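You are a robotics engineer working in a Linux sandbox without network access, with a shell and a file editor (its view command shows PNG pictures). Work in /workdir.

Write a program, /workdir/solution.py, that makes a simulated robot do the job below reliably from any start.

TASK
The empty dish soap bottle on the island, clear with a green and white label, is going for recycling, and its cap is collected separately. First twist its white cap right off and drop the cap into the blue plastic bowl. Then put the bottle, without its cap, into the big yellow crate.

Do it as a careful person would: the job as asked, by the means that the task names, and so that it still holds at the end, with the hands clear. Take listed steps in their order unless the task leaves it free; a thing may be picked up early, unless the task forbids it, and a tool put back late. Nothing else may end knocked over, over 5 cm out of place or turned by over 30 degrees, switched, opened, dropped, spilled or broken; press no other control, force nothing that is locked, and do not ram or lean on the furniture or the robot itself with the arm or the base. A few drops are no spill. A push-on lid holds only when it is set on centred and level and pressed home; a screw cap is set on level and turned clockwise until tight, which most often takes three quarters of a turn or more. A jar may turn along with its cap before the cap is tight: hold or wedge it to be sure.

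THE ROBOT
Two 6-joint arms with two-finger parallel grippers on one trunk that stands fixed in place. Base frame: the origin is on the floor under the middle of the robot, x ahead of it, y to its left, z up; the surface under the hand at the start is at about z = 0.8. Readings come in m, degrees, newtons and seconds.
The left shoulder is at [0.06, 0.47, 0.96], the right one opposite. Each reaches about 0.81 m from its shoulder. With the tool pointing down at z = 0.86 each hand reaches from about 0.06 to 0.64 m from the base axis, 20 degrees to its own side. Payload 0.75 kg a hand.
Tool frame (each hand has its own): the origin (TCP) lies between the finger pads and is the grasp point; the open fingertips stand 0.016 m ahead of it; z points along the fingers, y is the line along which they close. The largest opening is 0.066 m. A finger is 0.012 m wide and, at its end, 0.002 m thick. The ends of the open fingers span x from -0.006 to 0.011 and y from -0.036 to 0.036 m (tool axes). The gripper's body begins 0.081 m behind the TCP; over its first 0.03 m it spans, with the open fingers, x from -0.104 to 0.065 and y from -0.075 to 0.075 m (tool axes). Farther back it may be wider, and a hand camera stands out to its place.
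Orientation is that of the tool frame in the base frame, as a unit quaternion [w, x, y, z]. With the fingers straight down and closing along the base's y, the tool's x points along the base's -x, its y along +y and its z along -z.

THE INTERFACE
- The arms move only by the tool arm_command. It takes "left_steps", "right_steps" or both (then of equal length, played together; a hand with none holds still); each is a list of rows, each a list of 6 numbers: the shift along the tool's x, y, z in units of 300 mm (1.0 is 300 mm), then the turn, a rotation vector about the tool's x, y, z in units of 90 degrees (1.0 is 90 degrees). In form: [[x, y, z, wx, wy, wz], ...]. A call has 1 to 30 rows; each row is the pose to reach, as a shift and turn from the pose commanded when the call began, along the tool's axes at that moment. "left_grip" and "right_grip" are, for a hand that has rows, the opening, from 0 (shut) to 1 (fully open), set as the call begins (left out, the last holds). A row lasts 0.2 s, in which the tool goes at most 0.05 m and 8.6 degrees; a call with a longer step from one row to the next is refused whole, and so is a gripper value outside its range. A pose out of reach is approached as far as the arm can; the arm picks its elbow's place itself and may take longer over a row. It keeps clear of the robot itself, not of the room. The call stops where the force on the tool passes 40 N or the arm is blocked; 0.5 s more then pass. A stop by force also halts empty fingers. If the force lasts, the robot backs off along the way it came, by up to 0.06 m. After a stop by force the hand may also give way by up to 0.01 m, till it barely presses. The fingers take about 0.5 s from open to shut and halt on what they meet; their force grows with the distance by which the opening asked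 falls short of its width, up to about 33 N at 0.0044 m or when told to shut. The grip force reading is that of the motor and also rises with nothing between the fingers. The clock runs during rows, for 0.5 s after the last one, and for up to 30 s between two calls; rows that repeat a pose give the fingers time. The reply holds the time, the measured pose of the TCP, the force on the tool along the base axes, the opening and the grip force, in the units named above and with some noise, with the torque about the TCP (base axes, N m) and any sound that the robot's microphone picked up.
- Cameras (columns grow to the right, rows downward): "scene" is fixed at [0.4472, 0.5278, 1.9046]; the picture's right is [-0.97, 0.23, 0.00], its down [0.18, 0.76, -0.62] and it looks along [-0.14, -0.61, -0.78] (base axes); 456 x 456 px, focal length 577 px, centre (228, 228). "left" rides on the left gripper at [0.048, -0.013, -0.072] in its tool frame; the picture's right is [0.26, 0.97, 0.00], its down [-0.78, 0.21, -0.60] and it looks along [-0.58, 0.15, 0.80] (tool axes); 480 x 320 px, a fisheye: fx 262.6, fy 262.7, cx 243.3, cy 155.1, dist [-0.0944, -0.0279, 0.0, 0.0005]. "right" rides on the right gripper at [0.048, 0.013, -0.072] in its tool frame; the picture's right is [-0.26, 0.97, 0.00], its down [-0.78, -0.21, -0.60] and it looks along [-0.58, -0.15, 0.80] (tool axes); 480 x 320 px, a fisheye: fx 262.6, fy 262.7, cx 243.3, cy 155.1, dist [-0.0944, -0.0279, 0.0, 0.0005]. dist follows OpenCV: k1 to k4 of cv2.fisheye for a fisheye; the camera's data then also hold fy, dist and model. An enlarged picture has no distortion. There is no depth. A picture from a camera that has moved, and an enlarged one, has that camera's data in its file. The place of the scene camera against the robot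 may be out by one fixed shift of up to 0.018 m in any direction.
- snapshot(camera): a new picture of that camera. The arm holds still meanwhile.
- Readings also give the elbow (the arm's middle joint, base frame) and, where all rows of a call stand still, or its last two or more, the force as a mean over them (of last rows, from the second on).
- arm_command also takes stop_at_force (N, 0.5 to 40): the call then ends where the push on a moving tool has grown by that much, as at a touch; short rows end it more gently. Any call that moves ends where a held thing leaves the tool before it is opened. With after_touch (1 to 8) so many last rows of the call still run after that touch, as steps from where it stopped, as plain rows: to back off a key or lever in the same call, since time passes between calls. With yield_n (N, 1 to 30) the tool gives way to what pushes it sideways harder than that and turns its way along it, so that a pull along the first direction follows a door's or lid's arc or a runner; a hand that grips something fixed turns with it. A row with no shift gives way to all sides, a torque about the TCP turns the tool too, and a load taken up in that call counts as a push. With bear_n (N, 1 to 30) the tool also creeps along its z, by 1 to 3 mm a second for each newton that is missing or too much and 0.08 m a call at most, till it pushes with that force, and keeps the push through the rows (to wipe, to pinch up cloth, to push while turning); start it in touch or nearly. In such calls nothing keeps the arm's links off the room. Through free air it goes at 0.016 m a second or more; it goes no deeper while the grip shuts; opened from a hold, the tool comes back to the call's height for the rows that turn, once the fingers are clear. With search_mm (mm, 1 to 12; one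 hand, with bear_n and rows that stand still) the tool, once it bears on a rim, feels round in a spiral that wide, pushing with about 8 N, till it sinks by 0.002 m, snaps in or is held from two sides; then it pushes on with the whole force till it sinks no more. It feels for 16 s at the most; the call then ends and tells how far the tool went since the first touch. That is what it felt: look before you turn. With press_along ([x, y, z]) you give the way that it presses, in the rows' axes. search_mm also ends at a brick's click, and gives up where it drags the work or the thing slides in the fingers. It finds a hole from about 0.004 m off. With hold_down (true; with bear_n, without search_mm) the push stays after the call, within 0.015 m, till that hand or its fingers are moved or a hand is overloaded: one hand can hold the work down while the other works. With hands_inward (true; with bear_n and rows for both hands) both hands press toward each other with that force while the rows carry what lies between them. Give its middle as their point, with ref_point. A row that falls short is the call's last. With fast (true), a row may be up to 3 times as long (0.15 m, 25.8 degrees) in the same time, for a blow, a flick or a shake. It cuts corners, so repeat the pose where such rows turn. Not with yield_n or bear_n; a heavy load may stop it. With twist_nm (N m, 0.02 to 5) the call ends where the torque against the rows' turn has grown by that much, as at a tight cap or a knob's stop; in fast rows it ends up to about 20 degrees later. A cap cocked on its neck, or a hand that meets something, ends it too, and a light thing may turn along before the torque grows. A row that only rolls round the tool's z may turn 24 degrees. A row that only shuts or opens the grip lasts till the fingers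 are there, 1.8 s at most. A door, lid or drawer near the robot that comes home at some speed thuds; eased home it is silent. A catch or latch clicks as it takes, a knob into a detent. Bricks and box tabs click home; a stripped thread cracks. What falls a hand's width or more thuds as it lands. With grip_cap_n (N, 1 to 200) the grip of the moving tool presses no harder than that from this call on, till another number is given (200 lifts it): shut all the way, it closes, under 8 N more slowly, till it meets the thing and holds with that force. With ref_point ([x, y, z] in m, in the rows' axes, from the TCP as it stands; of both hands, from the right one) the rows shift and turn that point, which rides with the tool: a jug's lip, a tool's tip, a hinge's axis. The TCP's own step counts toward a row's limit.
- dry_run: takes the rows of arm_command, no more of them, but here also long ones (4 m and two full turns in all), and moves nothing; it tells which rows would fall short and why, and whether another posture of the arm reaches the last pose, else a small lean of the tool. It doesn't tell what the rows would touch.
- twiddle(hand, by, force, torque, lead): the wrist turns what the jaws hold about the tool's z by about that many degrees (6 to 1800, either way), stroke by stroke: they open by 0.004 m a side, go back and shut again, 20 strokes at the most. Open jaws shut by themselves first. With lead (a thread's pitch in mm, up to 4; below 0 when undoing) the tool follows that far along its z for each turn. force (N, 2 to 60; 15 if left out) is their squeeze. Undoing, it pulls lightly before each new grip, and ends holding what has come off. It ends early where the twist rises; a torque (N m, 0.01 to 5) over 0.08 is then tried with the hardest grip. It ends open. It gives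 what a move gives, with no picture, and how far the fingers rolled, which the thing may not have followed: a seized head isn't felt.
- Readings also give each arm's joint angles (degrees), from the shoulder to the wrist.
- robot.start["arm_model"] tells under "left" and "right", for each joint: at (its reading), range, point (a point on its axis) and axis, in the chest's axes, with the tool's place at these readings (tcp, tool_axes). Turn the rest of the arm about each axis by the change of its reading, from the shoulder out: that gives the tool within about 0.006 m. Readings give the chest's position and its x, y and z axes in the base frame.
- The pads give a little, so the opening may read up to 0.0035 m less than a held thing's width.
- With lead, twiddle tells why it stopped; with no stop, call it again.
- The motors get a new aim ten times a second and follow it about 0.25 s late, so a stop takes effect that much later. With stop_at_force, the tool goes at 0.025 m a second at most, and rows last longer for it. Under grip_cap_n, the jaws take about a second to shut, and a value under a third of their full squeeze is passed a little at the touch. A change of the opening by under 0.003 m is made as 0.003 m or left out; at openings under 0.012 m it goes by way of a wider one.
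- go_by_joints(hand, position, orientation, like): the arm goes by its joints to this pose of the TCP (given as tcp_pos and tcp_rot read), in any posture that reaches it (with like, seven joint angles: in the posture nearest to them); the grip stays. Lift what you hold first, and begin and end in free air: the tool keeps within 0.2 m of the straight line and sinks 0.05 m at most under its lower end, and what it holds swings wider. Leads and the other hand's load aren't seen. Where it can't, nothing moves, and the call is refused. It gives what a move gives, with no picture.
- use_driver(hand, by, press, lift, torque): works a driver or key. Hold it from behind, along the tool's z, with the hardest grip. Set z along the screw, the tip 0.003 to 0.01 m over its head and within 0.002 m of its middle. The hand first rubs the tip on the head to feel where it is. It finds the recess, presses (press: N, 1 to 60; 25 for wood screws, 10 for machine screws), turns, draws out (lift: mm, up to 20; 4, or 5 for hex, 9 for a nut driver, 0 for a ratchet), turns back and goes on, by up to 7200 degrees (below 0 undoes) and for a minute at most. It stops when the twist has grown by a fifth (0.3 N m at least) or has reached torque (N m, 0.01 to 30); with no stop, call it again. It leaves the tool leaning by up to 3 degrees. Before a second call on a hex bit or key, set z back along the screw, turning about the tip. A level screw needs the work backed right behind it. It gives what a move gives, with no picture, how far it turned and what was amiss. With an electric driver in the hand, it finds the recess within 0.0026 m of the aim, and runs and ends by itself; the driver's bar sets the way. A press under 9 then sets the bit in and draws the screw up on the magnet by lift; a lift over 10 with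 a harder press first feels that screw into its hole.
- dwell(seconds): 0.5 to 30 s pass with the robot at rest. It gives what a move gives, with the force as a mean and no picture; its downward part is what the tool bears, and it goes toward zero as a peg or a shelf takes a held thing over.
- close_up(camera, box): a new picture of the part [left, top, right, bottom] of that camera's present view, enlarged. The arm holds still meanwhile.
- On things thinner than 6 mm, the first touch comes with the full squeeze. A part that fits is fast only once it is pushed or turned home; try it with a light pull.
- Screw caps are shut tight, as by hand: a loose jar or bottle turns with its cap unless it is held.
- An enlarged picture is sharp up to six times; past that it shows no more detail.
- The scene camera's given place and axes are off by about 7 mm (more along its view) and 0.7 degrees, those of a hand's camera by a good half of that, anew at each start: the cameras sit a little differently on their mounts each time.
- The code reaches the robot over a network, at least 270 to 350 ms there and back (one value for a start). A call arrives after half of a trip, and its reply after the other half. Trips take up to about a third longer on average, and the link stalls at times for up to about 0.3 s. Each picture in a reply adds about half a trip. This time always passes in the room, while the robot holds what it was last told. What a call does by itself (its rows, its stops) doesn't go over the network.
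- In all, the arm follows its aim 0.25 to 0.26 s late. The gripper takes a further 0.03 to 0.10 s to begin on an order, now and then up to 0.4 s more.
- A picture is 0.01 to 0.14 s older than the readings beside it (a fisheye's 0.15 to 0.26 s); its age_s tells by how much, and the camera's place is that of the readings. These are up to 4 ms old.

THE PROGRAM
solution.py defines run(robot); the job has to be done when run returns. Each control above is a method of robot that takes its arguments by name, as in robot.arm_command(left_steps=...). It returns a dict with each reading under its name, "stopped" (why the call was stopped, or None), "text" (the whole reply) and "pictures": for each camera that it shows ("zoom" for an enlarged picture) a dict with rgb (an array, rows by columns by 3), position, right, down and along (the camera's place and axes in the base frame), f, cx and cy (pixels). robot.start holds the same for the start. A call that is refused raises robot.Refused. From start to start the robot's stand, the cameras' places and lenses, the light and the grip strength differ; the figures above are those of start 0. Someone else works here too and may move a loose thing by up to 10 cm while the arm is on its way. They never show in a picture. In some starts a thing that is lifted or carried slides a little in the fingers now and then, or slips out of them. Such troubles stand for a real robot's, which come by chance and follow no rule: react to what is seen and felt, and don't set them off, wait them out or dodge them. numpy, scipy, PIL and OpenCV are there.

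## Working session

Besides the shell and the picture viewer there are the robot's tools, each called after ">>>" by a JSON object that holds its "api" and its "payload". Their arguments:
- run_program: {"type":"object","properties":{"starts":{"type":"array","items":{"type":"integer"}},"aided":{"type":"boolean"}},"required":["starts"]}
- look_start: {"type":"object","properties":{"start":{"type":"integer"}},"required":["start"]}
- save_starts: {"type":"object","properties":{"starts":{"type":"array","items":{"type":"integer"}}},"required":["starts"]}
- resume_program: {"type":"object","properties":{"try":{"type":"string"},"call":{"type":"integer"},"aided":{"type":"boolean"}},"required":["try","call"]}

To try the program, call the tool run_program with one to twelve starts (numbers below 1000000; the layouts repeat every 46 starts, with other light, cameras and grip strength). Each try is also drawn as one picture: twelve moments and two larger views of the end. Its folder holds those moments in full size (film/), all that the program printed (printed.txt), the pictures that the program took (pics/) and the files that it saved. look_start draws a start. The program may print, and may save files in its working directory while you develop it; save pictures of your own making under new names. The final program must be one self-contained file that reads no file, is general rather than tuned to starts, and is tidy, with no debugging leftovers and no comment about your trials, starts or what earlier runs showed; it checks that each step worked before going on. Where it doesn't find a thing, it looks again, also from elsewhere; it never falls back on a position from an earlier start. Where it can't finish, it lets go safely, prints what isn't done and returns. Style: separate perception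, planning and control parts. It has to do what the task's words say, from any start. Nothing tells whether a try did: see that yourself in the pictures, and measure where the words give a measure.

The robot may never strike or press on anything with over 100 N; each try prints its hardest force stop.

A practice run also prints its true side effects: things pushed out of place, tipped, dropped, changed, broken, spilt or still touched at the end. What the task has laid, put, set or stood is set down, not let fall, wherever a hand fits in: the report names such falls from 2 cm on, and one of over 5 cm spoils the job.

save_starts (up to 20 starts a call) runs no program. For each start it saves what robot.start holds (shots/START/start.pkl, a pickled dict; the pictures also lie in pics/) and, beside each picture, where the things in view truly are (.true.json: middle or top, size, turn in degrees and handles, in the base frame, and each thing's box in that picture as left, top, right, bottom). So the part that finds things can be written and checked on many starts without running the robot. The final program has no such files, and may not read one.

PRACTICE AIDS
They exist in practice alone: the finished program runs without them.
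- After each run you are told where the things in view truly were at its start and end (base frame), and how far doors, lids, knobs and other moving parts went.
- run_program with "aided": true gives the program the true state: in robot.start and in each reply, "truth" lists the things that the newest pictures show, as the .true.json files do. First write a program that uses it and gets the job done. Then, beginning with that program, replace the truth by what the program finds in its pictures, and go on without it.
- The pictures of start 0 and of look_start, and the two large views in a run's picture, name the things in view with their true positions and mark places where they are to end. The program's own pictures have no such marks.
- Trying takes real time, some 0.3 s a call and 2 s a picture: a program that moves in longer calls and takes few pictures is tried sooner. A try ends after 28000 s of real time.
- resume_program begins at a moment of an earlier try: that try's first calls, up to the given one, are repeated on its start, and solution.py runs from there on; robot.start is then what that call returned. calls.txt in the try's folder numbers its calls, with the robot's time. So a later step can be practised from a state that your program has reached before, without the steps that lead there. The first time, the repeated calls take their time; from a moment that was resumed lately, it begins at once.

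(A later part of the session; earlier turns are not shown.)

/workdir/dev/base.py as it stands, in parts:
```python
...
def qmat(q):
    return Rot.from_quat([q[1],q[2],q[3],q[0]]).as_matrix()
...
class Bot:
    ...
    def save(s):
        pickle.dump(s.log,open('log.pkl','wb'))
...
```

>>> {"api": "run_program", "payload": {"starts": [0,1,2,4,8,9,11,25], "aided": true}}

```text
start 0: the program ran to its end; ended at 29 s after 28 calls; force stops 0; side effects: none; picture: runs/006_start0/film.png
truly, at the start (base frame, m): dish soap bottle middle [0.37, -0.05, 0.906], turned -90.0 degrees; recycling crate middle [0.4, -0.4, 0.885], turned -90.0 degrees; dish soap bottle cap middle [0.37, -0.05, 1.008], turned -90.0 degrees; coffee mill crank middle [0.642, 0.377, 0.95], turned to 0.0 degrees (shut 0.0, open 360.0)
truly, at the end (base frame, m): dish soap bottle middle [0.37, -0.05, 0.906], turned -90.0 degrees; recycling crate middle [0.4, -0.4, 0.885], turned -90.0 degrees; dish soap bottle cap middle [0.37, -0.05, 1.008], turned -90.0 degrees; plastic bowl middle [0.39, 0.16, 0.83], turned -90.0 degrees; ground coffee tin middle [0.6, -0.03, 0.825], turned -90.0 degrees; coffee bean cup middle [0.61, 0.07, 0.83], turned -90.0 degrees; teaspoon middle [0.59, -0.181, 0.802], turned 0.0 degrees; coffee cup middle [0.68, -0.139, 0.828], turned -90.0 degrees; pastry brush middle [0.72, 0.008, 0.806], turned -90.0 degrees; squeezed orange peel middle [0.585, -0.315, 0.816], turned -90.0 degrees; grounds cup middle [0.701, 0.198, 0.828], turned 180.0 degrees; juice glass middle [0.668, -0.31, 0.848], turned -90.0 degrees
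truly, parts that move: coffee mill crank turns from 0 (shut) to 360 (open) degrees: 0 at the start, 0 to 0 on the way, 0 at the end
4.5, 0.8] None []
5 t=5.2 left [0.2661 0.1215 1.1467]  F [-9.2, 17.2, -15.2] M [-0.27, -0.2, 0.06] w 0.0329 0.1 q [59.8, 9.0, 0.0, 61.7, -0.7, 104.7, 0.5] None []
7 t=6.9 left [0.2661 0.1213 1.1469]  F [-4.9, 11.3, -8.0] M [-0.08, -0.06, -0.04] w 0.0 25.6 q [59.8, 9.1, 0.0, 61.6, -0.7, 104.7, 0.5] None []
9 t=9.2 left [0.2665 0.1205 1.147 ]  F [2.5, -4.5, 3.9] M [0.16, 0.14, -0.04] w 0.0661 0.1 q [59.8, 9.1, 0.0, 61.6, -0.7, 104.6, 0.5] None []
11 t=11.7 left [0.2687 0.1181 1.0931] err [ 1.1 -3.7 -6.9] [ 1.5  1.  -0.3] F [6.9, -13.6, 7.1] M [0.27, 0.08, 0.01] w 0.0661 0.1 q [59.2, -16.2, 0.0, 111.1, 0.3, 41.9, -0.4] None []
12 t=13.7 left [0.3002 0.066  0.9692] err [ 0.8 -2.4 14.9] [-1.6 -1.  -0.3] F [1.0, -3.5, 7.7] M [0.27, 0.15, -0.04] w 0.0661 0.0 q [59.0, 9.0, 0.0, 137.3, -0.8, -48.1, 0.4] None []
14 t=15.4 left [0.3186 0.0405 0.9322] err [-1.   5.9 -5.2] [0.4 0.1 0.3] F [-6.8, 11.8, 5.1] M [0.02, 0.04, 0.02] w 0.0661 0.1 q [59.0, 18.4, 0.0, 130.8, 0.2, -48.7, -0.2] None []
16 t=17.3 left [0.3385 0.0051 0.9239] err [ 1.3  0.1 -2.4] [0.2 0.1 0.2] F [-6.6, 12.3, 6.7] M [0.31, 0.17, 0.0] w 0.0661 0.1 q [59.1, 24.4, 0.0, 121.7, 0.2, -45.8, -0.2] None []
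18 t=20.3 right [ 0.3406 -0.0924  1.1022] err [ 0.6 -2.4  2.2] [ 0.2 -0.2 -0.6] F [-14.1, -20.0, -14.3] M [0.37, -0.24, -0.01] w 0.0661 0.0 q [53.4, 26.4, 0.0, 44.2, 0.0, 109.2, 0.3] None []
20 t=22.1 right [ 0.3404 -0.0922  1.1029]  F [-12.5, -19.3, -14.1] M [0.39, -0.18, -0.03] w 0.0329 0.1 q [53.6, 26.6, 0.0, 43.7, -0.4, 109.6, 0.0] None []
22 t=23.8 right [ 0.3399 -0.0913  1.1029]  F [-3.0, -2.9, 0.6] M [-0.26, 0.09, -0.03] w 0.0 26.0 q [53.6, 26.6, 0.0, 43.7, -0.1, 109.5, 0.0] None []
24 t=25.7 right [ 0.341  -0.0907  1.1026]  F [4.7, 7.5, 8.9] M [-0.35, 0.25, -0.01] w 0.0661 0.0 q [53.6, 26.8, 0.0, 43.4, -0.2, 109.5, 0.0] None []
26 t=27.4 right [ 0.3693 -0.0523  1.0497] err [-0.7 -2.3 -0.3] [-0.1 -0.1 -0.1] F [-16.7, -20.8, -12.1] M [0.27, -0.33, -0.02] w 0.0661 0.1 q [53.5, 39.1, 0.0, 32.6, -0.1, 108.4, 0.0] None []
[{'name': 'dish soap bottle', 'centre': [0.37, -0.05, 0.906], 'size': [0.058, 0.058, 0.213], 'yaw': -90.0, 'tilt': 0, 'foot_top_z': [0.8, 1.013]}, {'name': 'recycling crate', 'centre': [0.4, -0.4, 0.885], 'size': [0.4, 0.3, 0.17], 'yaw': -90.0, 'tilt': 0, 'foot_top_z': [0.8, 0.97], 'handles': [[0.4, -0.205, 0.955], [0.4, -0.595, 0.955]]}, {'name': 'dish soap bottle cap', 'centre': [0.37, -0.05, 1.008], 'size': [0.032, 0.032, 0.016], 'yaw': -90.0, 'tilt': 0, 'foot_top_z': [1.0, 1.016]}]

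start 1: the program ran to its end; ended at 29 s after 28 calls; force stops 0; side effects: none; picture: runs/006_start1/film.png
truly, at the start (base frame, m): dish soap bottle middle [0.37, -0.15, 0.906], turned -90.0 degrees; recycling crate middle [0.4, -0.5, 0.885], turned -90.0 degrees; dish soap bottle cap middle [0.37, -0.15, 1.008], turned -90.0 degrees; squeezed orange peel middle [0.585, -0.415, 0.816], turned -90.0 degrees; coffee mill crank middle [0.642, 0.278, 0.95], turned to 0.0 degrees (shut 0.0, open 360.0)
truly, at the end (base frame, m): dish soap bottle middle [0.37, -0.15, 0.906], turned -90.0 degrees; recycling crate middle [0.4, -0.5, 0.885], turned -90.0 degrees; dish soap bottle cap middle [0.37, -0.15, 1.008], turned -90.0 degrees; plastic bowl middle [0.39, 0.06, 0.83], turned -90.0 degrees; ground coffee tin middle [0.6, -0.13, 0.825], turned -90.0 degrees; coffee bean cup middle [0.61, -0.03, 0.83], turned -90.0 degrees; teaspoon middle [0.59, -0.281, 0.802], turned 0.0 degrees; coffee cup middle [0.68, -0.239, 0.828], turned -90.0 degrees; squeezed orange peel middle [0.585, -0.415, 0.816], turned -90.0 degrees; pastry brush middle [0.72, -0.091, 0.806], turned -90.0 degrees; juice glass middle [0.668, -0.41, 0.848], turned -90.0 degrees; grounds cup middle [0.701, 0.098, 0.828], turned 180.0 degrees
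truly, parts that move: coffee mill crank turns from 0 (shut) to 360 (open) degrees: 0 at the start, 0 to 0 on the way, 0 at the end
8, 122.2, 0.9] None []
5 t=6.0 left [0.2814 0.0408 1.1456]  F [-1.2, 2.6, 0.5] M [-0.1, -0.08, 0.03] w 0.033 0.1 q [63.0, 38.1, 0.0, 13.8, -0.8, 123.8, 0.9] None []
7 t=7.8 left [0.2813 0.0407 1.1455]  F [-1.0, 3.3, -0.5] M [-0.21, -0.12, -0.02] w 0.0 26.0 q [63.0, 38.1, 0.0, 13.8, -0.8, 123.8, 0.9] None []
9 t=9.8 left [0.282  0.0397 1.1431]  F [1.1, 0.0, 0.7] M [0.4, 0.2, -0.03] w 0.0656 0.1 q [63.0, 39.1, 0.0, 12.4, -0.8, 124.5, 0.9] None []
11 t=12.6 left [0.2819 0.0269 1.0915] err [ 1.3 -2.  -8.5] [ 1.2  0.8 -0. ] F [8.6, -15.9, 5.9] M [0.34, 0.23, 0.03] w 0.0656 0.0 q [63.3, -0.1, 0.0, 94.6, 0.2, 42.0, -0.2] None []
12 t=14.5 left [ 0.3084 -0.0279  0.9724] err [ 0.1 -1.2 18.1] [-1.3 -1.   0. ] F [2.1, -3.4, 4.9] M [0.18, 0.07, -0.06] w 0.0656 0.0 q [63.5, 19.5, 0.0, 118.0, 0.2, -39.1, -0.4] None []
14 t=16.3 left [ 0.324  -0.0575  0.9318] err [-2.   4.4 -5.6] [ 0.1  0.2 -0. ] F [-6.8, 13.8, 2.6] M [-0.36, -0.2, -0.05] w 0.0656 0.0 q [63.4, 28.9, 0.0, 110.2, -0.1, -38.9, 0.1] None []
16 t=18.0 left [ 0.3421 -0.0924  0.9259] err [ 0.7  0.3 -0.4] [0.1 0.1 0. ] F [-7.5, 14.9, 3.8] M [-0.3, -0.15, -0.06] w 0.0656 0.0 q [63.4, 34.7, 0.0, 100.1, -0.1, -34.5, 0.1] None []
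18 t=20.8 right [ 0.3386 -0.1942  1.0986] err [-1.4 -4.2 -1.4] [-0.9  0.  -0.5] F [-9.6, -11.4, -9.5] M [0.07, 0.08, 0.0] w 0.066 0.0 q [45.0, 7.5, 0.0, 73.1, -0.6, 100.0, -0.6] None []
20 t=22.5 right [ 0.3398 -0.1919  1.0984]  F [-1.3, -3.1, 1.5] M [-0.28, 0.23, -0.02] w 0.033 0.1 q [45.2, 7.8, 0.0, 72.9, -0.6, 99.8, -0.9] None []
22 t=24.2 right [ 0.34   -0.1919  1.0983]  F [-5.7, -7.9, -4.0] M [0.12, -0.01, 0.05] w 0.0 26.3 q [45.2, 7.8, 0.0, 72.9, -0.7, 99.7, -0.9] None []
24 t=26.3 right [ 0.3402 -0.1915  1.0982]  F [-4.8, -4.1, -2.9] M [0.18, -0.29, -0.01] w 0.066 0.0 q [45.2, 7.8, 0.0, 72.8, -0.7, 99.6, -0.9] None []
26 t=28.1 right [ 0.3673 -0.1532  1.0506] err [-2.7 -3.2  0.6] [-0.7  0.1 -0. ] F [-10.5, -13.0, -6.3] M [-0.35, 0.18, 0.0] w 0.066 0.0 q [46.0, 16.9, 0.0, 69.2, -0.4, 94.5, 0.0] None []
[{'name': 'dish soap bottle', 'centre': [0.37, -0.15, 0.906], 'size': [0.058, 0.058, 0.213], 'yaw': -90.0, 'tilt': 0, 'foot_top_z': [0.8, 1.013]}, {'name': 'recycling crate', 'centre': [0.4, -0.5, 0.885], 'size': [0.4, 0.3, 0.17], 'yaw': -90.0, 'tilt': 0, 'foot_top_z': [0.8, 0.97], 'handles': [[0.4, -0.305, 0.955], [0.4, -0.695, 0.955]]}, {'name': 'dish soap bottle cap', 'centre': [0.37, -0.15, 1.008], 'size': [0.032, 0.032, 0.016], 'yaw': -90.0, 'tilt': 0, 'foot_top_z': [1.0, 1.016]}]

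start 2: the program ran to its end; ended at 27 s after 28 calls; force stops 0; side effects: none; picture: runs/006_start2/film.png
truly, at the start (base frame, m): dish soap bottle middle [0.37, -0.1, 0.906], turned -90.0 degrees; recycling crate middle [0.4, -0.45, 0.885], turned -90.0 degrees; dish soap bottle cap middle [0.37, -0.1, 1.008], turned -90.0 degrees; coffee mill crank middle [0.642, 0.328, 0.95], turned to 0.0 degrees (shut 0.0, open 360.0); squeezed orange peel middle [0.585, -0.365, 0.816], turned -90.0 degrees
truly, at the end (base frame, m): dish soap bottle middle [0.37, -0.1, 0.906], turned -90.0 degrees; recycling crate middle [0.4, -0.45, 0.885], turned -90.0 degrees; dish soap bottle cap middle [0.37, -0.1, 1.008], turned -90.0 degrees; plastic bowl middle [0.39, 0.11, 0.83], turned -90.0 degrees; ground coffee tin middle [0.6, -0.08, 0.825], turned -90.0 degrees; coffee bean cup middle [0.61, 0.02, 0.83], turned -90.0 degrees; teaspoon middle [0.59, -0.231, 0.802], turned 0.0 degrees; coffee cup middle [0.68, -0.189, 0.828], turned -90.0 degrees; pastry brush middle [0.72, -0.041, 0.806], turned -90.0 degrees; squeezed orange peel middle [0.585, -0.365, 0.816], turned -90.0 degrees; grounds cup middle [0.701, 0.148, 0.828], turned 180.0 degrees; juice glass middle [0.668, -0.36, 0.848], turned -90.0 degrees
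truly, parts that move: coffee mill crank turns from 0 (shut) to 360 (open) degrees: 0 at the start, 0 to 0 on the way, 0 at the end
1, 0.2] None []
5 t=5.2 left [0.2737 0.0762 1.1467]  F [-1.0, 2.7, 1.9] M [0.36, 0.23, -0.02] w 0.033 0.1 q [61.8, 20.3, 0.0, 45.1, -0.6, 110.2, 0.2] None []
7 t=6.9 left [0.2737 0.0759 1.1457]  F [-0.6, 1.5, 1.1] M [0.17, 0.15, -0.03] w 0.0 26.3 q [61.8, 20.3, 0.0, 45.2, -0.6, 110.1, 0.2] None []
9 t=8.7 left [0.2737 0.0758 1.1455]  F [0.5, 0.5, 2.9] M [0.17, 0.13, -0.01] w 0.0659 0.0 q [61.8, 20.3, 0.0, 45.3, -0.6, 110.0, 0.2] None []
11 t=11.2 left [0.2757 0.0721 1.0913] err [ 1.3 -3.6 -8.7] [ 1.6  0.8 -0.1] F [5.7, -13.0, 4.9] M [0.37, 0.07, 0.04] w 0.0659 0.1 q [61.6, -8.1, 0.0, 103.6, -0.1, 41.2, 0.0] None []
12 t=13.1 left [0.3046 0.0179 0.97  ] err [ 0.5 -3.2 15.7] [-1.6 -1.1 -0.4] F [-0.5, -1.8, 6.9] M [0.3, 0.22, 0.12] w 0.0659 0.0 q [61.5, 14.5, 0.0, 127.8, -0.4, -44.2, -0.1] None []
14 t=14.8 left [ 0.3219 -0.0102  0.9344] err [-1.   3.3 -3. ] [ 0.  -0.1 -0. ] F [-6.9, 11.1, 3.4] M [-0.42, -0.2, 0.08] w 0.0659 0.1 q [61.3, 23.4, 0.0, 120.6, -0.3, -44.0, 0.0] None []
16 t=16.2 left [ 0.3404 -0.0424  0.9261] err [ 1.   1.4 -0.2] [0.1 0.3 0. ] F [-6.4, 11.3, 4.9] M [-0.37, -0.16, 0.11] w 0.0659 0.1 q [61.2, 29.0, 0.0, 111.7, -0.3, -40.5, 0.4] None []
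18 t=18.9 right [ 0.3397 -0.1426  1.1005] err [-0.3 -2.6  0.5] [-0.3  0.  -0.5] F [-12.9, -15.9, -12.5] M [0.2, -0.28, -0.04] w 0.0659 0.1 q [49.6, 15.8, 0.0, 61.2, -0.2, 103.3, 0.0] None []
20 t=20.5 right [ 0.3398 -0.1413  1.1001]  F [-4.2, -4.9, -2.5] M [-0.28, 0.11, -0.1] w 0.033 0.2 q [49.7, 16.0, 0.0, 60.9, -0.2, 103.3, -0.1] None []
22 t=22.2 right [ 0.3397 -0.141   1.1001]  F [-4.2, -5.7, -2.1] M [-0.3, 0.18, -0.05] w 0.0 26.0 q [49.7, 16.0, 0.0, 60.9, -0.2, 103.2, -0.2] None []
24 t=24.0 right [ 0.3397 -0.1408  1.1001]  F [-1.8, -2.7, 0.6] M [-0.33, 0.17, -0.03] w 0.0659 0.1 q [49.7, 16.0, 0.0, 60.9, -0.1, 103.2, -0.3] None []
26 t=25.7 right [ 0.3693 -0.1023  1.05  ] err [-0.7 -2.3  0. ] [-0.5  0.3  0. ] F [-13.8, -16.9, -8.8] M [-0.32, 0.18, 0.0] w 0.0659 0.0 q [50.0, 26.2, 0.0, 54.9, -0.1, 99.4, 0.0] None []
[{'name': 'dish soap bottle', 'centre': [0.37, -0.1, 0.906], 'size': [0.058, 0.058, 0.213], 'yaw': -90.0, 'tilt': 0, 'foot_top_z': [0.8, 1.013]}, {'name': 'recycling crate', 'centre': [0.4, -0.45, 0.885], 'size': [0.4, 0.3, 0.17], 'yaw': -90.0, 'tilt': 0, 'foot_top_z': [0.8, 0.97], 'handles': [[0.4, -0.255, 0.955], [0.4, -0.645, 0.955]]}, {'name': 'dish soap bottle cap', 'centre': [0.37, -0.1, 1.008], 'size': [0.032, 0.032, 0.016], 'yaw': -90.0, 'tilt': 0, 'foot_top_z': [1.0, 1.016]}]

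start 4: the program ran to its end; ended at 28 s after 28 calls; force stops 0; side effects: none; picture: runs/006_start4/film.png
truly, at the start (base frame, m): dish soap bottle middle [0.37, -0.15, 0.906], turned -90.0 degrees; recycling crate middle [0.4, -0.5, 0.885], turned -90.0 degrees; dish soap bottle cap middle [0.37, -0.15, 1.008], turned -90.0 degrees
truly, at the end (base frame, m): dish soap bottle middle [0.37, -0.15, 0.906], turned -90.0 degrees; recycling crate middle [0.4, -0.5, 0.885], turned -90.0 degrees; dish soap bottle cap middle [0.37, -0.15, 1.008], turned -90.0 degrees; plastic bowl middle [0.39, 0.06, 0.83], turned -90.0 degrees; ground coffee tin middle [0.6, -0.13, 0.825], turned -90.0 degrees; coffee bean cup middle [0.61, -0.03, 0.83], turned -90.0 degrees; teaspoon middle [0.59, -0.281, 0.802], turned 0.0 degrees; coffee cup middle [0.68, -0.239, 0.828], turned -90.0 degrees; pastry brush middle [0.72, -0.091, 0.806], turned -90.0 degrees; squeezed orange peel middle [0.585, -0.415, 0.816], turned -90.0 degrees; grounds cup middle [0.701, 0.098, 0.828], turned 180.0 degrees; juice glass middle [0.668, -0.41, 0.848], turned -90.0 degrees
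truly, parts that move: coffee mill crank turns from 0 (shut) to 360 (open) degrees: 0 at the start, 0 to 0 on the way, 0 at the end
.0] None []
5 t=6.2 left [0.2799 0.0404 1.1468]  F [-2.4, 6.1, -2.5] M [-0.2, -0.05, -0.07] w 0.033 0.0 q [63.1, 37.3, 0.0, 15.0, -0.8, 123.1, 1.0] None []
7 t=8.0 left [0.28   0.0404 1.1464]  F [0.7, 0.1, 3.2] M [0.08, 0.12, -0.05] w 0.0 25.9 q [63.1, 37.3, 0.0, 15.2, -0.8, 123.1, 1.0] None []
9 t=9.9 left [0.2799 0.0403 1.1466]  F [-2.3, 4.0, -1.1] M [-0.27, -0.1, -0.07] w 0.0658 0.1 q [63.1, 38.4, 0.0, 13.0, -0.8, 124.2, 1.0] None []
11 t=12.5 left [0.2818 0.026  1.0877] err [  1.2  -2.9 -12.3] [ 1.6  0.8 -0.2] F [6.9, -14.9, 3.3] M [0.15, 0.0, 0.0] w 0.0658 0.1 q [63.3, 0.2, 0.0, 94.9, 0.4, 41.7, -0.5] None []
12 t=14.3 left [ 0.3094 -0.0268  0.9736] err [ 1.1 -0.1 19.3] [-1.6 -0.6  0.2] F [0.1, -2.1, 5.7] M [0.1, 0.11, 0.05] w 0.0658 0.0 q [63.4, 19.3, 0.0, 118.1, 0.1, -39.1, 0.1] None []
14 t=15.9 left [ 0.326  -0.0586  0.9333] err [ 0.   3.3 -4.1] [ 0.2 -0.1  0.1] F [-6.1, 12.5, 3.8] M [-0.28, -0.17, -0.04] w 0.0658 0.1 q [63.3, 28.9, 0.0, 109.7, 0.2, -38.4, -0.4] None []
16 t=17.6 left [ 0.3422 -0.0935  0.9248] err [ 0.8 -0.8 -1.5] [ 0.2  0.1 -0.2] F [-5.7, 12.2, 4.1] M [-0.13, -0.04, -0.01] w 0.0658 0.0 q [63.3, 35.0, 0.0, 99.8, -0.4, -34.6, 0.3] None []
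18 t=20.2 right [ 0.3388 -0.1936  1.1007] err [-1.2 -3.6  0.7] [-0.3  0.  -0.7] F [-11.3, -13.1, -9.5] M [-0.25, 0.11, -0.07] w 0.0659 0.0 q [44.8, 7.4, 0.0, 73.0, -0.2, 99.9, -0.4] None []
20 t=22.0 right [ 0.339  -0.1923  1.1003]  F [-10.3, -10.3, -7.8] M [-0.28, 0.2, -0.02] w 0.033 0.0 q [45.0, 7.5, 0.0, 72.8, -0.2, 99.8, -0.8] None []
22 t=23.7 right [ 0.3392 -0.1918  1.1005]  F [-5.6, -6.4, -3.0] M [-0.31, 0.19, 0.01] w 0.0 26.0 q [45.0, 7.6, 0.0, 72.7, -0.2, 99.7, -0.8] None []
24 t=25.6 right [ 0.3396 -0.1905  1.1003]  F [1.2, -0.7, 3.0] M [-0.29, 0.22, 0.0] w 0.0658 0.0 q [45.1, 7.7, 0.0, 72.6, -0.3, 99.6, -0.7] None []
26 t=27.3 right [ 0.3696 -0.1531  1.0501] err [-0.4 -3.1  0.1] [-0.6  0.2 -0.1] F [-14.0, -14.4, -8.4] M [-0.26, 0.19, -0.02] w 0.0658 0.0 q [45.8, 17.3, 0.0, 68.7, -0.2, 94.7, -0.1] None []
[{'name': 'dish soap bottle', 'centre': [0.37, -0.15, 0.906], 'size': [0.058, 0.058, 0.213], 'yaw': -90.0, 'tilt': 0, 'foot_top_z': [0.8, 1.013]}, {'name': 'recycling crate', 'centre': [0.4, -0.5, 0.885], 'size': [0.4, 0.3, 0.17], 'yaw': -90.0, 'tilt': 0, 'foot_top_z': [0.8, 0.97], 'handles': [[0.4, -0.305, 0.955], [0.4, -0.695, 0.955]]}, {'name': 'dish soap bottle cap', 'centre': [0.37, -0.15, 1.008], 'size': [0.032, 0.032, 0.016], 'yaw': -90.0, 'tilt': 0, 'foot_top_z': [1.0, 1.016]}]

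start 8: the program ran to its end; ended at 29 s after 28 calls; force stops 0; side effects: none; picture: runs/006_start8/film.png
truly, at the start (base frame, m): dish soap bottle middle [0.37, -0.1, 0.906], turned -90.0 degrees; recycling crate middle [0.4, -0.45, 0.885], turned -90.0 degrees; dish soap bottle cap middle [0.37, -0.1, 1.008], turned -90.0 degrees; coffee mill crank middle [0.642, 0.327, 0.95], turned to 0.0 degrees (shut 0.0, open 360.0)
truly, at the end (base frame, m): dish soap bottle middle [0.37, -0.1, 0.906], turned -90.0 degrees; recycling crate middle [0.4, -0.45, 0.885], turned -90.0 degrees; dish soap bottle cap middle [0.37, -0.1, 1.008], turned -90.0 degrees; plastic bowl middle [0.39, 0.11, 0.83], turned -90.0 degrees; ground coffee tin middle [0.6, -0.08, 0.825], turned -90.0 degrees; coffee bean cup middle [0.61, 0.02, 0.83], turned -90.0 degrees; teaspoon middle [0.59, -0.231, 0.802], turned 0.0 degrees; coffee cup middle [0.68, -0.189, 0.828], turned -90.0 degrees; pastry brush middle [0.72, -0.042, 0.806], turned -90.0 degrees; squeezed orange peel middle [0.585, -0.365, 0.816], turned -90.0 degrees; grounds cup middle [0.701, 0.148, 0.828], turned 180.0 degrees; juice glass middle [0.668, -0.36, 0.848], turned -90.0 degrees
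truly, parts that move: coffee mill crank turns from 0 (shut) to 360 (open) degrees: 0 at the start, 0 to 0 on the way, 0 at the end
[]
5 t=5.6 left [0.2751 0.0758 1.1465]  F [-10.9, 21.4, -17.2] M [-0.34, -0.14, 0.03] w 0.0331 0.0 q [61.7, 21.1, 0.0, 43.8, -0.6, 111.1, 0.0] None []
7 t=7.4 left [0.2744 0.0749 1.1468]  F [-1.1, 1.2, 0.9] M [0.36, 0.06, 0.04] w 0.0 25.9 q [61.7, 21.1, 0.0, 43.7, -0.4, 111.0, 0.0] None []
9 t=9.4 left [0.2749 0.0752 1.1466]  F [-8.0, 16.2, -12.2] M [-0.21, -0.18, -0.01] w 0.0658 0.1 q [61.7, 21.2, 0.0, 43.7, -0.7, 111.1, 0.0] None []
11 t=11.9 left [0.2743 0.0728 1.0934] err [-0.1 -2.9 -6.6] [ 0.9  0.4 -0.3] F [6.2, -12.6, 4.4] M [0.18, 0.01, 0.0] w 0.0658 0.1 q [61.6, -8.6, 0.0, 104.0, 0.1, 40.6, -0.2] None []
12 t=13.8 left [0.3053 0.0188 0.9677] err [ 1.2 -2.3 13.4] [-1.2 -0.5  0.1] F [3.5, -2.6, 5.0] M [0.15, 0.04, -0.07] w 0.0658 0.0 q [61.5, 14.5, 0.0, 127.8, 0.2, -43.6, -0.1] None []
14 t=15.6 left [ 0.3204 -0.0096  0.9334] err [-2.5  3.9 -4. ] [ 0.2 -0.  -0.1] F [-6.5, 12.1, 4.0] M [-0.33, -0.16, 0.08] w 0.0658 0.2 q [61.5, 23.3, 0.0, 120.8, 0.0, -43.9, -0.1] None []
16 t=17.2 left [ 0.3401 -0.0433  0.9262] err [ 0.7  0.5 -0.1] [ 0.3  0.1 -0. ] F [-8.0, 11.0, 3.9] M [-0.32, -0.12, 0.05] w 0.0658 0.0 q [61.3, 29.0, 0.0, 111.6, -0.3, -40.2, 0.1] None []
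18 t=20.0 right [ 0.3386 -0.1441  1.1024] err [-1.4 -4.1  2.4] [-0.2  0.2 -0.8] F [-12.4, -15.1, -9.0] M [-0.34, 0.15, -0.07] w 0.066 0.1 q [49.5, 15.6, 0.0, 61.2, 0.0, 103.6, 0.1] None []
20 t=21.8 right [ 0.3391 -0.1419  1.1019]  F [-10.4, -14.5, -10.3] M [-0.01, 0.09, -0.02] w 0.0331 0.1 q [49.6, 15.9, 0.0, 60.7, 0.0, 103.6, -0.2] None []
22 t=23.5 right [ 0.3392 -0.1417  1.1021]  F [-5.5, -7.0, -4.2] M [-0.16, 0.17, 0.03] w 0.0 25.8 q [49.6, 15.9, 0.0, 60.6, 0.0, 103.6, -0.2] None []
24 t=26.4 right [ 0.3392 -0.1415  1.1021]  F [0.1, -1.0, -1.0] M [0.07, 0.03, 0.03] w 0.0658 0.1 q [49.7, 16.0, 0.0, 60.6, 0.0, 103.6, -0.2] None []
26 t=28.1 right [ 0.3715 -0.1003  1.05  ] err [ 1.5 -0.3  0. ] [-0.4  0.2  0. ] F [-15.2, -17.0, -9.3] M [-0.23, 0.3, -0.03] w 0.0658 0.1 q [49.9, 26.9, 0.0, 53.6, 0.0, 99.9, -0.2] None []
[{'name': 'dish soap bottle', 'centre': [0.37, -0.1, 0.906], 'size': [0.058, 0.058, 0.213], 'yaw': -90.0, 'tilt': 0, 'foot_top_z': [0.8, 1.013]}, {'name': 'recycling crate', 'centre': [0.4, -0.45, 0.885], 'size': [0.4, 0.3, 0.17], 'yaw': -90.0, 'tilt': 0, 'foot_top_z': [0.8, 0.97], 'handles': [[0.4, -0.255, 0.955], [0.4, -0.645, 0.955]]}, {'name': 'dish soap bottle cap', 'centre': [0.37, -0.1, 1.008], 'size': [0.032, 0.032, 0.016], 'yaw': -90.0, 'tilt': 0, 'foot_top_z': [1.0, 1.016]}]

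start 9: the program ran to its end; ended at 27 s after 28 calls; force stops 0; side effects: none; picture: runs/006_start9/film.png
truly, at the start (base frame, m): dish soap bottle middle [0.37, -0.05, 0.906], turned -90.0 degrees; recycling crate middle [0.4, -0.4, 0.885], turned -90.0 degrees; dish soap bottle cap middle [0.37, -0.05, 1.008], turned -90.0 degrees; coffee mill crank middle [0.642, 0.378, 0.95], turned to 0.0 degrees (shut 0.0, open 360.0)
truly, at the end (base frame, m): dish soap bottle middle [0.37, -0.05, 0.906], turned -90.0 degrees; recycling crate middle [0.4, -0.4, 0.885], turned -90.0 degrees; dish soap bottle cap middle [0.37, -0.05, 1.008], turned -90.0 degrees; plastic bowl middle [0.39, 0.16, 0.83], turned -90.0 degrees; ground coffee tin middle [0.6, -0.03, 0.825], turned -90.0 degrees; coffee bean cup middle [0.61, 0.07, 0.83], turned -90.0 degrees; teaspoon middle [0.59, -0.181, 0.802], turned 0.0 degrees; coffee cup middle [0.68, -0.139, 0.828], turned -90.0 degrees; pastry brush middle [0.72, 0.009, 0.806], turned -90.0 degrees; squeezed orange peel middle [0.585, -0.315, 0.816], turned -90.0 degrees; grounds cup middle [0.701, 0.198, 0.828], turned 180.0 degrees; juice glass middle [0.668, -0.31, 0.848], turned -90.0 degrees
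truly, parts that move: coffee mill crank turns from 0 (shut) to 360 (open) degrees: 0 at the start, 0 to 0 on the way, 0 at the end
0.5, 105.2, 0.6] None []
5 t=5.2 left [0.2663 0.1213 1.1499]  F [-3.9, 8.1, -5.9] M [-0.24, -0.01, -0.02] w 0.0329 0.1 q [59.7, 9.4, 0.0, 60.5, -0.6, 105.7, 0.3] None []
7 t=6.9 left [0.2661 0.1211 1.15  ]  F [-3.3, 9.9, -8.1] M [-0.34, -0.06, -0.08] w 0.0 25.5 q [59.8, 9.5, 0.0, 60.4, -0.7, 105.7, 0.3] None []
9 t=8.8 left [0.2663 0.1206 1.1502]  F [2.8, -5.0, 5.9] M [0.41, 0.16, 0.0] w 0.066 0.2 q [59.8, 9.5, 0.0, 60.4, -0.7, 105.5, 0.3] None []
11 t=11.3 left [0.2684 0.1186 1.0928] err [ 0.8 -3.2 -7.2] [ 1.2  0.9 -0.2] F [6.1, -12.1, 5.6] M [0.26, 0.1, 0.05] w 0.066 0.1 q [59.1, -16.4, 0.0, 111.6, 0.5, 41.4, -0.5] None []
12 t=13.1 left [0.3017 0.0676 0.966 ] err [ 2.3 -0.8 11.7] [-1.2 -0.5  0.2] F [4.2, -2.2, 5.4] M [0.15, 0.04, -0.06] w 0.066 0.1 q [59.0, 9.2, 0.0, 137.4, 0.0, -47.9, 0.1] None []
14 t=14.8 left [0.3185 0.0389 0.9301] err [-1.1  4.3 -7.3] [ 0.1 -0.1  0.3] F [-7.1, 9.4, 4.1] M [-0.05, -0.01, 0.06] w 0.066 0.0 q [59.2, 19.1, 0.0, 130.6, 0.4, -49.5, -0.4] None []
16 t=16.4 left [0.336  0.0055 0.9272] err [-1.2  0.5  0.9] [-0.1 -0.2 -0.1] F [-6.4, 10.4, 3.3] M [-0.35, -0.14, 0.1] w 0.066 0.0 q [59.3, 23.9, 0.0, 122.1, 0.0, -46.2, -0.2] None []
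18 t=19.3 right [ 0.3404 -0.0917  1.1022] err [ 0.4 -1.7  2.2] [-0.  -0.4 -0.6] F [-14.5, -19.6, -15.0] M [0.36, -0.18, 0.0] w 0.066 0.1 q [53.6, 26.6, 0.0, 43.8, -0.4, 109.4, 0.4] None []
20 t=21.0 right [ 0.3404 -0.0908  1.1025]  F [-2.3, -4.7, 0.2] M [0.06, 0.13, 0.01] w 0.0329 0.1 q [53.7, 26.8, 0.0, 43.5, -0.4, 109.5, 0.2] None []
22 t=22.7 right [ 0.3404 -0.0908  1.1023]  F [-2.9, -4.3, 0.0] M [0.06, 0.1, -0.01] w 0.0 26.0 q [53.7, 26.8, 0.0, 43.5, -0.4, 109.5, 0.0] None []
24 t=24.6 right [ 0.341  -0.09    1.0995]  F [-4.9, -5.7, -3.2] M [-0.11, -0.07, -0.05] w 0.0657 0.0 q [53.7, 26.8, 0.0, 44.0, -0.4, 109.0, 0.0] None []
26 t=26.3 right [ 0.3696 -0.0515  1.0538] err [-0.4 -1.5  3.8] [-0.3 -0.  -0.1] F [-16.1, -23.2, -12.9] M [0.22, -0.27, -0.04] w 0.0657 0.1 q [53.6, 40.6, 0.0, 29.0, -0.2, 110.7, 0.0] None []
[{'name': 'dish soap bottle', 'centre': [0.37, -0.05, 0.906], 'size': [0.058, 0.058, 0.213], 'yaw': -90.0, 'tilt': 0, 'foot_top_z': [0.8, 1.013]}, {'name': 'recycling crate', 'centre': [0.4, -0.4, 0.885], 'size': [0.4, 0.3, 0.17], 'yaw': -90.0, 'tilt': 0, 'foot_top_z': [0.8, 0.97], 'handles': [[0.4, -0.205, 0.955], [0.4, -0.595, 0.955]]}, {'name': 'dish soap bottle cap', 'centre': [0.37, -0.05, 1.008], 'size': [0.032, 0.032, 0.016], 'yaw': -90.0, 'tilt': 0, 'foot_top_z': [1.0, 1.016]}]

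start 11: the program ran to its end; ended at 27 s after 28 calls; force stops 0; side effects: none; picture: runs/006_start11/film.png
truly, at the start (base frame, m): dish soap bottle middle [0.37, -0.1, 0.906], turned -90.0 degrees; recycling crate middle [0.4, -0.45, 0.885], turned -90.0 degrees; dish soap bottle cap middle [0.37, -0.1, 1.008], turned -90.0 degrees; coffee mill crank middle [0.642, 0.327, 0.95], turned to 0.0 degrees (shut 0.0, open 360.0)
truly, at the end (base frame, m): dish soap bottle middle [0.37, -0.1, 0.906], turned -90.0 degrees; recycling crate middle [0.4, -0.45, 0.885], turned -90.0 degrees; dish soap bottle cap middle [0.37, -0.1, 1.008], turned -90.0 degrees; plastic bowl middle [0.39, 0.11, 0.83], turned -90.0 degrees; ground coffee tin middle [0.6, -0.08, 0.825], turned -90.0 degrees; coffee bean cup middle [0.61, 0.02, 0.83], turned -90.0 degrees; teaspoon middle [0.59, -0.231, 0.802], turned 0.0 degrees; coffee cup middle [0.68, -0.189, 0.828], turned -90.0 degrees; pastry brush middle [0.72, -0.042, 0.806], turned -90.0 degrees; squeezed orange peel middle [0.585, -0.365, 0.816], turned -90.0 degrees; grounds cup middle [0.701, 0.148, 0.828], turned 180.0 degrees
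truly, parts that move: coffee mill crank turns from 0 (shut) to 360 (open) degrees: 0 at the start, 0 to 0 on the way, 0 at the end
, 0.2] None []
5 t=5.3 left [0.2746 0.0748 1.1451]  F [-3.2, 4.0, -0.8] M [0.28, 0.05, 0.11] w 0.033 0.2 q [61.8, 20.6, 0.0, 44.9, -0.8, 110.0, -0.1] None []
7 t=7.0 left [0.2746 0.0746 1.145 ]  F [-2.4, 3.2, 0.9] M [0.35, 0.11, 0.09] w 0.0 25.8 q [61.8, 20.6, 0.0, 44.9, -0.7, 110.0, -0.1] None []
9 t=8.9 left [0.2749 0.0745 1.1449]  F [-5.5, 13.1, -9.1] M [0.02, -0.11, 0.03] w 0.066 0.1 q [61.8, 20.6, 0.0, 44.9, -0.8, 110.0, -0.1] None []
11 t=11.4 left [0.2753 0.0724 1.094 ] err [ 0.9 -3.3 -6. ] [ 1.5  0.8 -0.2] F [7.1, -12.8, 4.8] M [0.25, 0.07, 0.0] w 0.066 0.1 q [61.5, -8.2, 0.0, 103.2, 0.1, 41.7, -0.2] None []
12 t=13.2 left [0.3056 0.0208 0.9698] err [ 1.5 -0.3 15.5] [-1.5 -0.8  0.1] F [2.2, -1.3, 5.1] M [0.12, 0.01, -0.07] w 0.066 0.0 q [61.3, 14.2, 0.0, 128.2, 0.0, -44.0, 0.0] None []
14 t=14.8 left [ 0.3206 -0.0115  0.9335] err [-2.3  2.  -3.9] [0.  0.2 0.2] F [-6.4, 12.2, 4.5] M [-0.29, -0.12, 0.04] w 0.066 0.0 q [61.8, 23.5, 0.0, 120.5, 0.7, -43.8, -0.3] None []
16 t=16.3 left [ 0.3387 -0.042   0.9266] err [-0.7  1.8  0.3] [0.1 0.1 0.1] F [-7.6, 11.6, 3.7] M [-0.24, -0.11, 0.07] w 0.066 0.0 q [61.5, 28.8, 0.0, 111.9, 0.3, -40.4, -0.1] None []
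18 t=19.0 right [ 0.3381 -0.1449  1.1025] err [-1.9 -4.9  2.5] [-0.2 -0.1 -0.3] F [-11.9, -13.3, -9.5] M [-0.06, -0.11, -0.03] w 0.066 0.1 q [49.5, 15.2, 0.0, 61.6, -0.2, 103.3, -0.2] None []
20 t=20.6 right [ 0.3391 -0.1429  1.1022]  F [-9.8, -12.3, -9.1] M [0.23, -0.25, 0.03] w 0.033 0.0 q [49.5, 15.4, 0.0, 61.4, -0.1, 103.0, -0.4] None []
22 t=22.3 right [ 0.3392 -0.1428  1.1023]  F [-6.4, -7.6, -4.9] M [0.13, -0.19, -0.04] w 0.0 25.8 q [49.5, 15.4, 0.0, 61.4, -0.1, 103.0, -0.3] None []
24 t=24.2 right [ 0.3393 -0.1428  1.1023]  F [-7.3, -7.4, -5.2] M [0.12, -0.21, -0.03] w 0.066 0.0 q [49.5, 15.4, 0.0, 61.3, -0.1, 103.0, -0.3] None []
26 t=26.0 right [ 0.3718 -0.1033  1.0477] err [ 1.8 -3.3 -2.3] [-0.3  0.1  0. ] F [-13.0, -15.6, -7.2] M [-0.16, 0.04, -0.04] w 0.066 0.1 q [49.7, 26.2, 0.0, 55.3, -0.1, 98.9, -0.4] None []
[{'name': 'dish soap bottle', 'centre': [0.37, -0.1, 0.906], 'size': [0.058, 0.058, 0.213], 'yaw': -90.0, 'tilt': 0, 'foot_top_z': [0.8, 1.013]}, {'name': 'recycling crate', 'centre': [0.4, -0.45, 0.885], 'size': [0.4, 0.3, 0.17], 'yaw': -90.0, 'tilt': 0, 'foot_top_z': [0.8, 0.97], 'handles': [[0.4, -0.255, 0.955], [0.4, -0.645, 0.955]]}, {'name': 'dish soap bottle cap', 'centre': [0.37, -0.1, 1.008], 'size': [0.032, 0.032, 0.016], 'yaw': -90.0, 'tilt': 0, 'foot_top_z': [1.0, 1.016]}]

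start 25: the program ran to its end; ended at 29 s after 28 calls; force stops 0; side effects: none; picture: runs/006_start25/film.png
truly, at the start (base frame, m): dish soap bottle middle [0.37, -0.1, 0.906], turned -90.0 degrees; recycling crate middle [0.4, -0.45, 0.885], turned -90.0 degrees; dish soap bottle cap middle [0.37, -0.1, 1.008], turned -90.0 degrees; coffee mill crank middle [0.642, 0.328, 0.95], turned to 0.0 degrees (shut 0.0, open 360.0)
truly, at the end (base frame, m): dish soap bottle middle [0.37, -0.1, 0.906], turned -90.0 degrees; recycling crate middle [0.4, -0.45, 0.885], turned -90.0 degrees; dish soap bottle cap middle [0.37, -0.1, 1.008], turned -90.0 degrees; plastic bowl middle [0.39, 0.11, 0.83], turned -90.0 degrees; ground coffee tin middle [0.6, -0.08, 0.825], turned -90.0 degrees; coffee bean cup middle [0.61, 0.02, 0.83], turned -90.0 degrees; teaspoon middle [0.59, -0.231, 0.802], turned 0.0 degrees; coffee cup middle [0.68, -0.189, 0.828], turned -90.0 degrees; pastry brush middle [0.72, -0.041, 0.806], turned -90.0 degrees; squeezed orange peel middle [0.585, -0.365, 0.816], turned -90.0 degrees; grounds cup middle [0.701, 0.148, 0.828], turned 180.0 degrees
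truly, parts that move: coffee mill crank turns from 0 (shut) to 360 (open) degrees: 0 at the start, 0 to 0 on the way, 0 at the end
2758 0.0756 1.1475]  F [5.5, -8.9, 12.6] M [0.39, 0.29, 0.01] w 0.0331 0.0 q [61.6, 20.5, 0.0, 44.6, -0.6, 110.2, 0.2] None []
7 t=7.1 left [0.2757 0.0761 1.1477]  F [-10.4, 22.1, -18.5] M [-0.47, -0.11, -0.03] w 0.0 25.8 q [61.6, 20.8, 0.0, 44.1, -0.7, 110.7, -0.1] None []
9 t=9.9 left [0.2755 0.0764 1.148 ]  F [-7.5, 14.0, -13.8] M [-0.4, -0.14, -0.03] w 0.0658 0.0 q [61.6, 20.8, 0.0, 44.0, -0.7, 110.9, -0.1] None []
11 t=12.4 left [0.2758 0.0704 1.0897] err [  1.4  -5.3 -10.3] [ 1.4  0.8 -0. ] F [7.5, -13.8, 5.9] M [0.39, 0.07, -0.03] w 0.0658 0.1 q [61.7, -7.7, 0.0, 103.5, -0.3, 40.9, 0.3] None []
12 t=14.3 left [0.303  0.0188 0.971 ] err [-1.1 -2.3 16.7] [-1.6 -0.8  0. ] F [3.5, -3.0, 6.7] M [0.24, 0.08, -0.07] w 0.0658 0.0 q [61.8, 14.1, 0.0, 128.1, 0.5, -44.0, -0.3] None []
14 t=16.0 left [ 0.3191 -0.0097  0.9327] err [-3.8  3.8 -4.7] [-0.1  0.   0. ] F [-7.7, 12.0, 3.7] M [-0.45, -0.18, 0.08] w 0.0658 0.2 q [61.7, 23.4, 0.0, 121.0, 0.4, -44.3, -0.3] None []
16 t=17.7 left [ 0.3406 -0.0448  0.9257] err [ 1.2 -1.  -0.6] [ 0.   0.1 -0.1] F [-8.6, 12.7, 4.8] M [-0.36, -0.18, 0.06] w 0.0658 0.1 q [61.4, 29.3, 0.0, 111.2, -0.2, -40.4, 0.1] None []
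18 t=20.4 right [ 0.3396 -0.144   1.101 ] err [-0.4 -4.   1. ] [-0.5  0.2 -0.5] F [-11.4, -13.7, -9.7] M [-0.19, 0.01, -0.05] w 0.0661 0.1 q [49.5, 15.8, 0.0, 61.1, -0.2, 103.6, -0.1] None []
20 t=22.2 right [ 0.3399 -0.1425  1.1017]  F [-11.0, -14.9, -11.1] M [0.09, -0.19, -0.08] w 0.0331 0.0 q [49.6, 15.9, 0.0, 60.7, -0.2, 103.6, -0.2] None []
22 t=23.9 right [ 0.34   -0.1423  1.1018]  F [-4.4, -3.5, -1.0] M [-0.33, 0.18, -0.04] w 0.0 26.2 q [49.6, 16.0, 0.0, 60.6, -0.2, 103.6, -0.3] None []
24 t=25.8 right [ 0.34   -0.1421  1.1017]  F [-3.7, -4.9, -2.5] M [-0.29, 0.15, -0.01] w 0.0661 0.0 q [49.6, 16.0, 0.0, 60.6, -0.2, 103.6, -0.3] None []
26 t=27.6 right [ 0.3664 -0.1017  1.0503] err [-3.6 -1.7  0.3] [-0.5  0.2  0. ] F [-12.5, -16.9, -9.1] M [-0.36, 0.21, -0.01] w 0.0661 0.0 q [50.3, 25.9, 0.0, 55.2, -0.2, 99.5, 0.2] None []
[{'name': 'dish soap bottle', 'centre': [0.37, -0.1, 0.906], 'size': [0.058, 0.058, 0.213], 'yaw': -90.0, 'tilt': 0, 'foot_top_z': [0.8, 1.013]}, {'name': 'recycling crate', 'centre': [0.4, -0.45, 0.885], 'size': [0.4, 0.3, 0.17], 'yaw': -90.0, 'tilt': 0, 'foot_top_z': [0.8, 0.97], 'handles': [[0.4, -0.255, 0.955], [0.4, -0.645, 0.955]]}, {'name': 'dish soap bottle cap', 'centre': [0.37, -0.1, 1.008], 'size': [0.032, 0.032, 0.016], 'yaw': -90.0, 'tilt': 0, 'foot_top_z': [1.0, 1.016]}]
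```

```bash
cd /workdir && cat > /tmp/t.py <<'E'
exec(open('/workdir/dev/base.py').read())
np.set_printoptions(suppress=True,linewidth=200)
for st in (0,4):
    L=pickle.load(open(f'/workdir/runs/006_start{st}/log.pkl','rb'))
    s0=pickle.load(open(f'/workdir/shots/{st}/start.pkl','rb'))
    cmd={h:(np.array(s0[h+'_tcp_pos']),qmat(s0[h+'_tcp_rot'])) for h in('left','right')}
    for n,kw,o in L:
        if n!='arm_command': continue
        for h in cmd:
            if h+'_steps' in kw:
                r=np.array(kw[h+'_steps'][-1]); p,R=cmd[h]
                cmd[h]=(p+R@r[:3]*0.3,R@Rot.from_rotvec(r[3:]*90,degrees=True).as_matrix())
                print(st,h,len(kw[h+'_steps']),np.round((np.array(o[h+'_tcp_pos'])-cmd[h][0])*1000,1),np.round(Rot.from_matrix(qmat(o[h+'_tcp_rot'])@cmd[h][1].T).as_rotvec(degrees=True),1))
E
python3 /tmp/t.py; ls runs/006_start0/pics/*.png | xargs -n1 basename | tr '\n' ' '
python3 - <<'E'
import pickle,numpy as np
from PIL import Image
rows=[]
for st in (0,1,2,8):
    L=pickle.load(open(f'/workdir/runs/006_start{st}/log.pkl','rb'))
    P=[list(o['pictures'].values())[0]['rgb'] for n,k,o in L if o.get('pictures')]
    rows.append(np.hstack([P[i] for i in (2,7,8,13)]))
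Image.fromarray(np.vstack(rows)).save('/workdir/pics/a.png')
E
```

```text
0 left 9 [-1.7  0.8 -3.6] [ 0.6 -0.4  0.5]
0 left 1 [-1.5 -0.3 -3.3] [ 0.6 -0.4  0.1]
0 left 1 [-1.5 -0.5 -3.1] [ 0.5 -0.3  0.1]
0 left 1 [-1.1 -1.3 -3. ] [ 0.5 -0.4  0.1]
0 left 6 [ 0.4 -4.6 -9.9] [ 2.   0.6 -0.2]
0 left 5 [-0.4 -2.3  2.9] [ 0.4 -0.5 -0.6]
0 left 2 [-1.4  3.7 -2.4] [ 0.8 -0.3 -0.2]
0 left 2 [-0.2  3.8 -5.1] [ 1.  -0.2 -0. ]
0 right 8 [ 0.5 -2.3  1.4] [ 0.2 -0.  -0.6]
0 right 1 [ 0.3 -2.1  2.1] [-0.2 -0.2 -0.2]
0 right 1 [-0.2 -1.2  2.1] [ 0.1 -0.1 -0.1]
0 right 1 [ 0.9 -0.6  1.8] [ 0.2 -0.2 -0.2]
0 right 2 [ 0.5 -2.8  1.7] [ 0.1 -0.2 -0.3]
4 left 12 [ 0.2 11.5 -4. ] [ 0.5 -0.3  1.8]
4 left 1 [-0.7 11.5 -3.2] [ 0.5 -0.3  1.8]
4 left 1 [-0.6 11.5 -3.6] [ 0.7 -0.2  1.8]
4 left 1 [-0.7 11.4 -3.4] [ 0.7 -0.2  1.8]
4 left 6 [  1.1   9.1 -15.8] [2.3 0.5 1.6]
4 left 5 [ 2.6 15.1  1. ] [ 0.8 -0.   1.8]
4 left 2 [ 3.8 19.4 -3.6] [ 1.  -0.2  1.8]
4 left 1 [ 5.7 19.2 -5.6] [ 1.2 -0.   1.7]
4 right 7 [-1.9 -3.6  0.4] [-0.4  0.1 -0.6]
4 right 1 [-1.7 -2.3 -0. ] [-0.3  0.  -0.1]
4 right 1 [-1.5 -1.8  0.2] [-0.3 -0.1 -0.1]
4 right 1 [-1.1 -0.5 -0. ] [-0.1 -0.1 -0.1]
4 right 2 [-1.3 -3.8  0. ] [-0.7  0.1 -0.3]
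000_left.png 000_right.png 000_scene.png 001_zoom.png 002_zoom.png 004_left.png 007_left.png 009_left.png 011_left.png 015_left.png 017_left.png 020_left.png 022_right.png 024_right.png 027_right.png 029_right.png 032_right.png 033_zoom.png 
```

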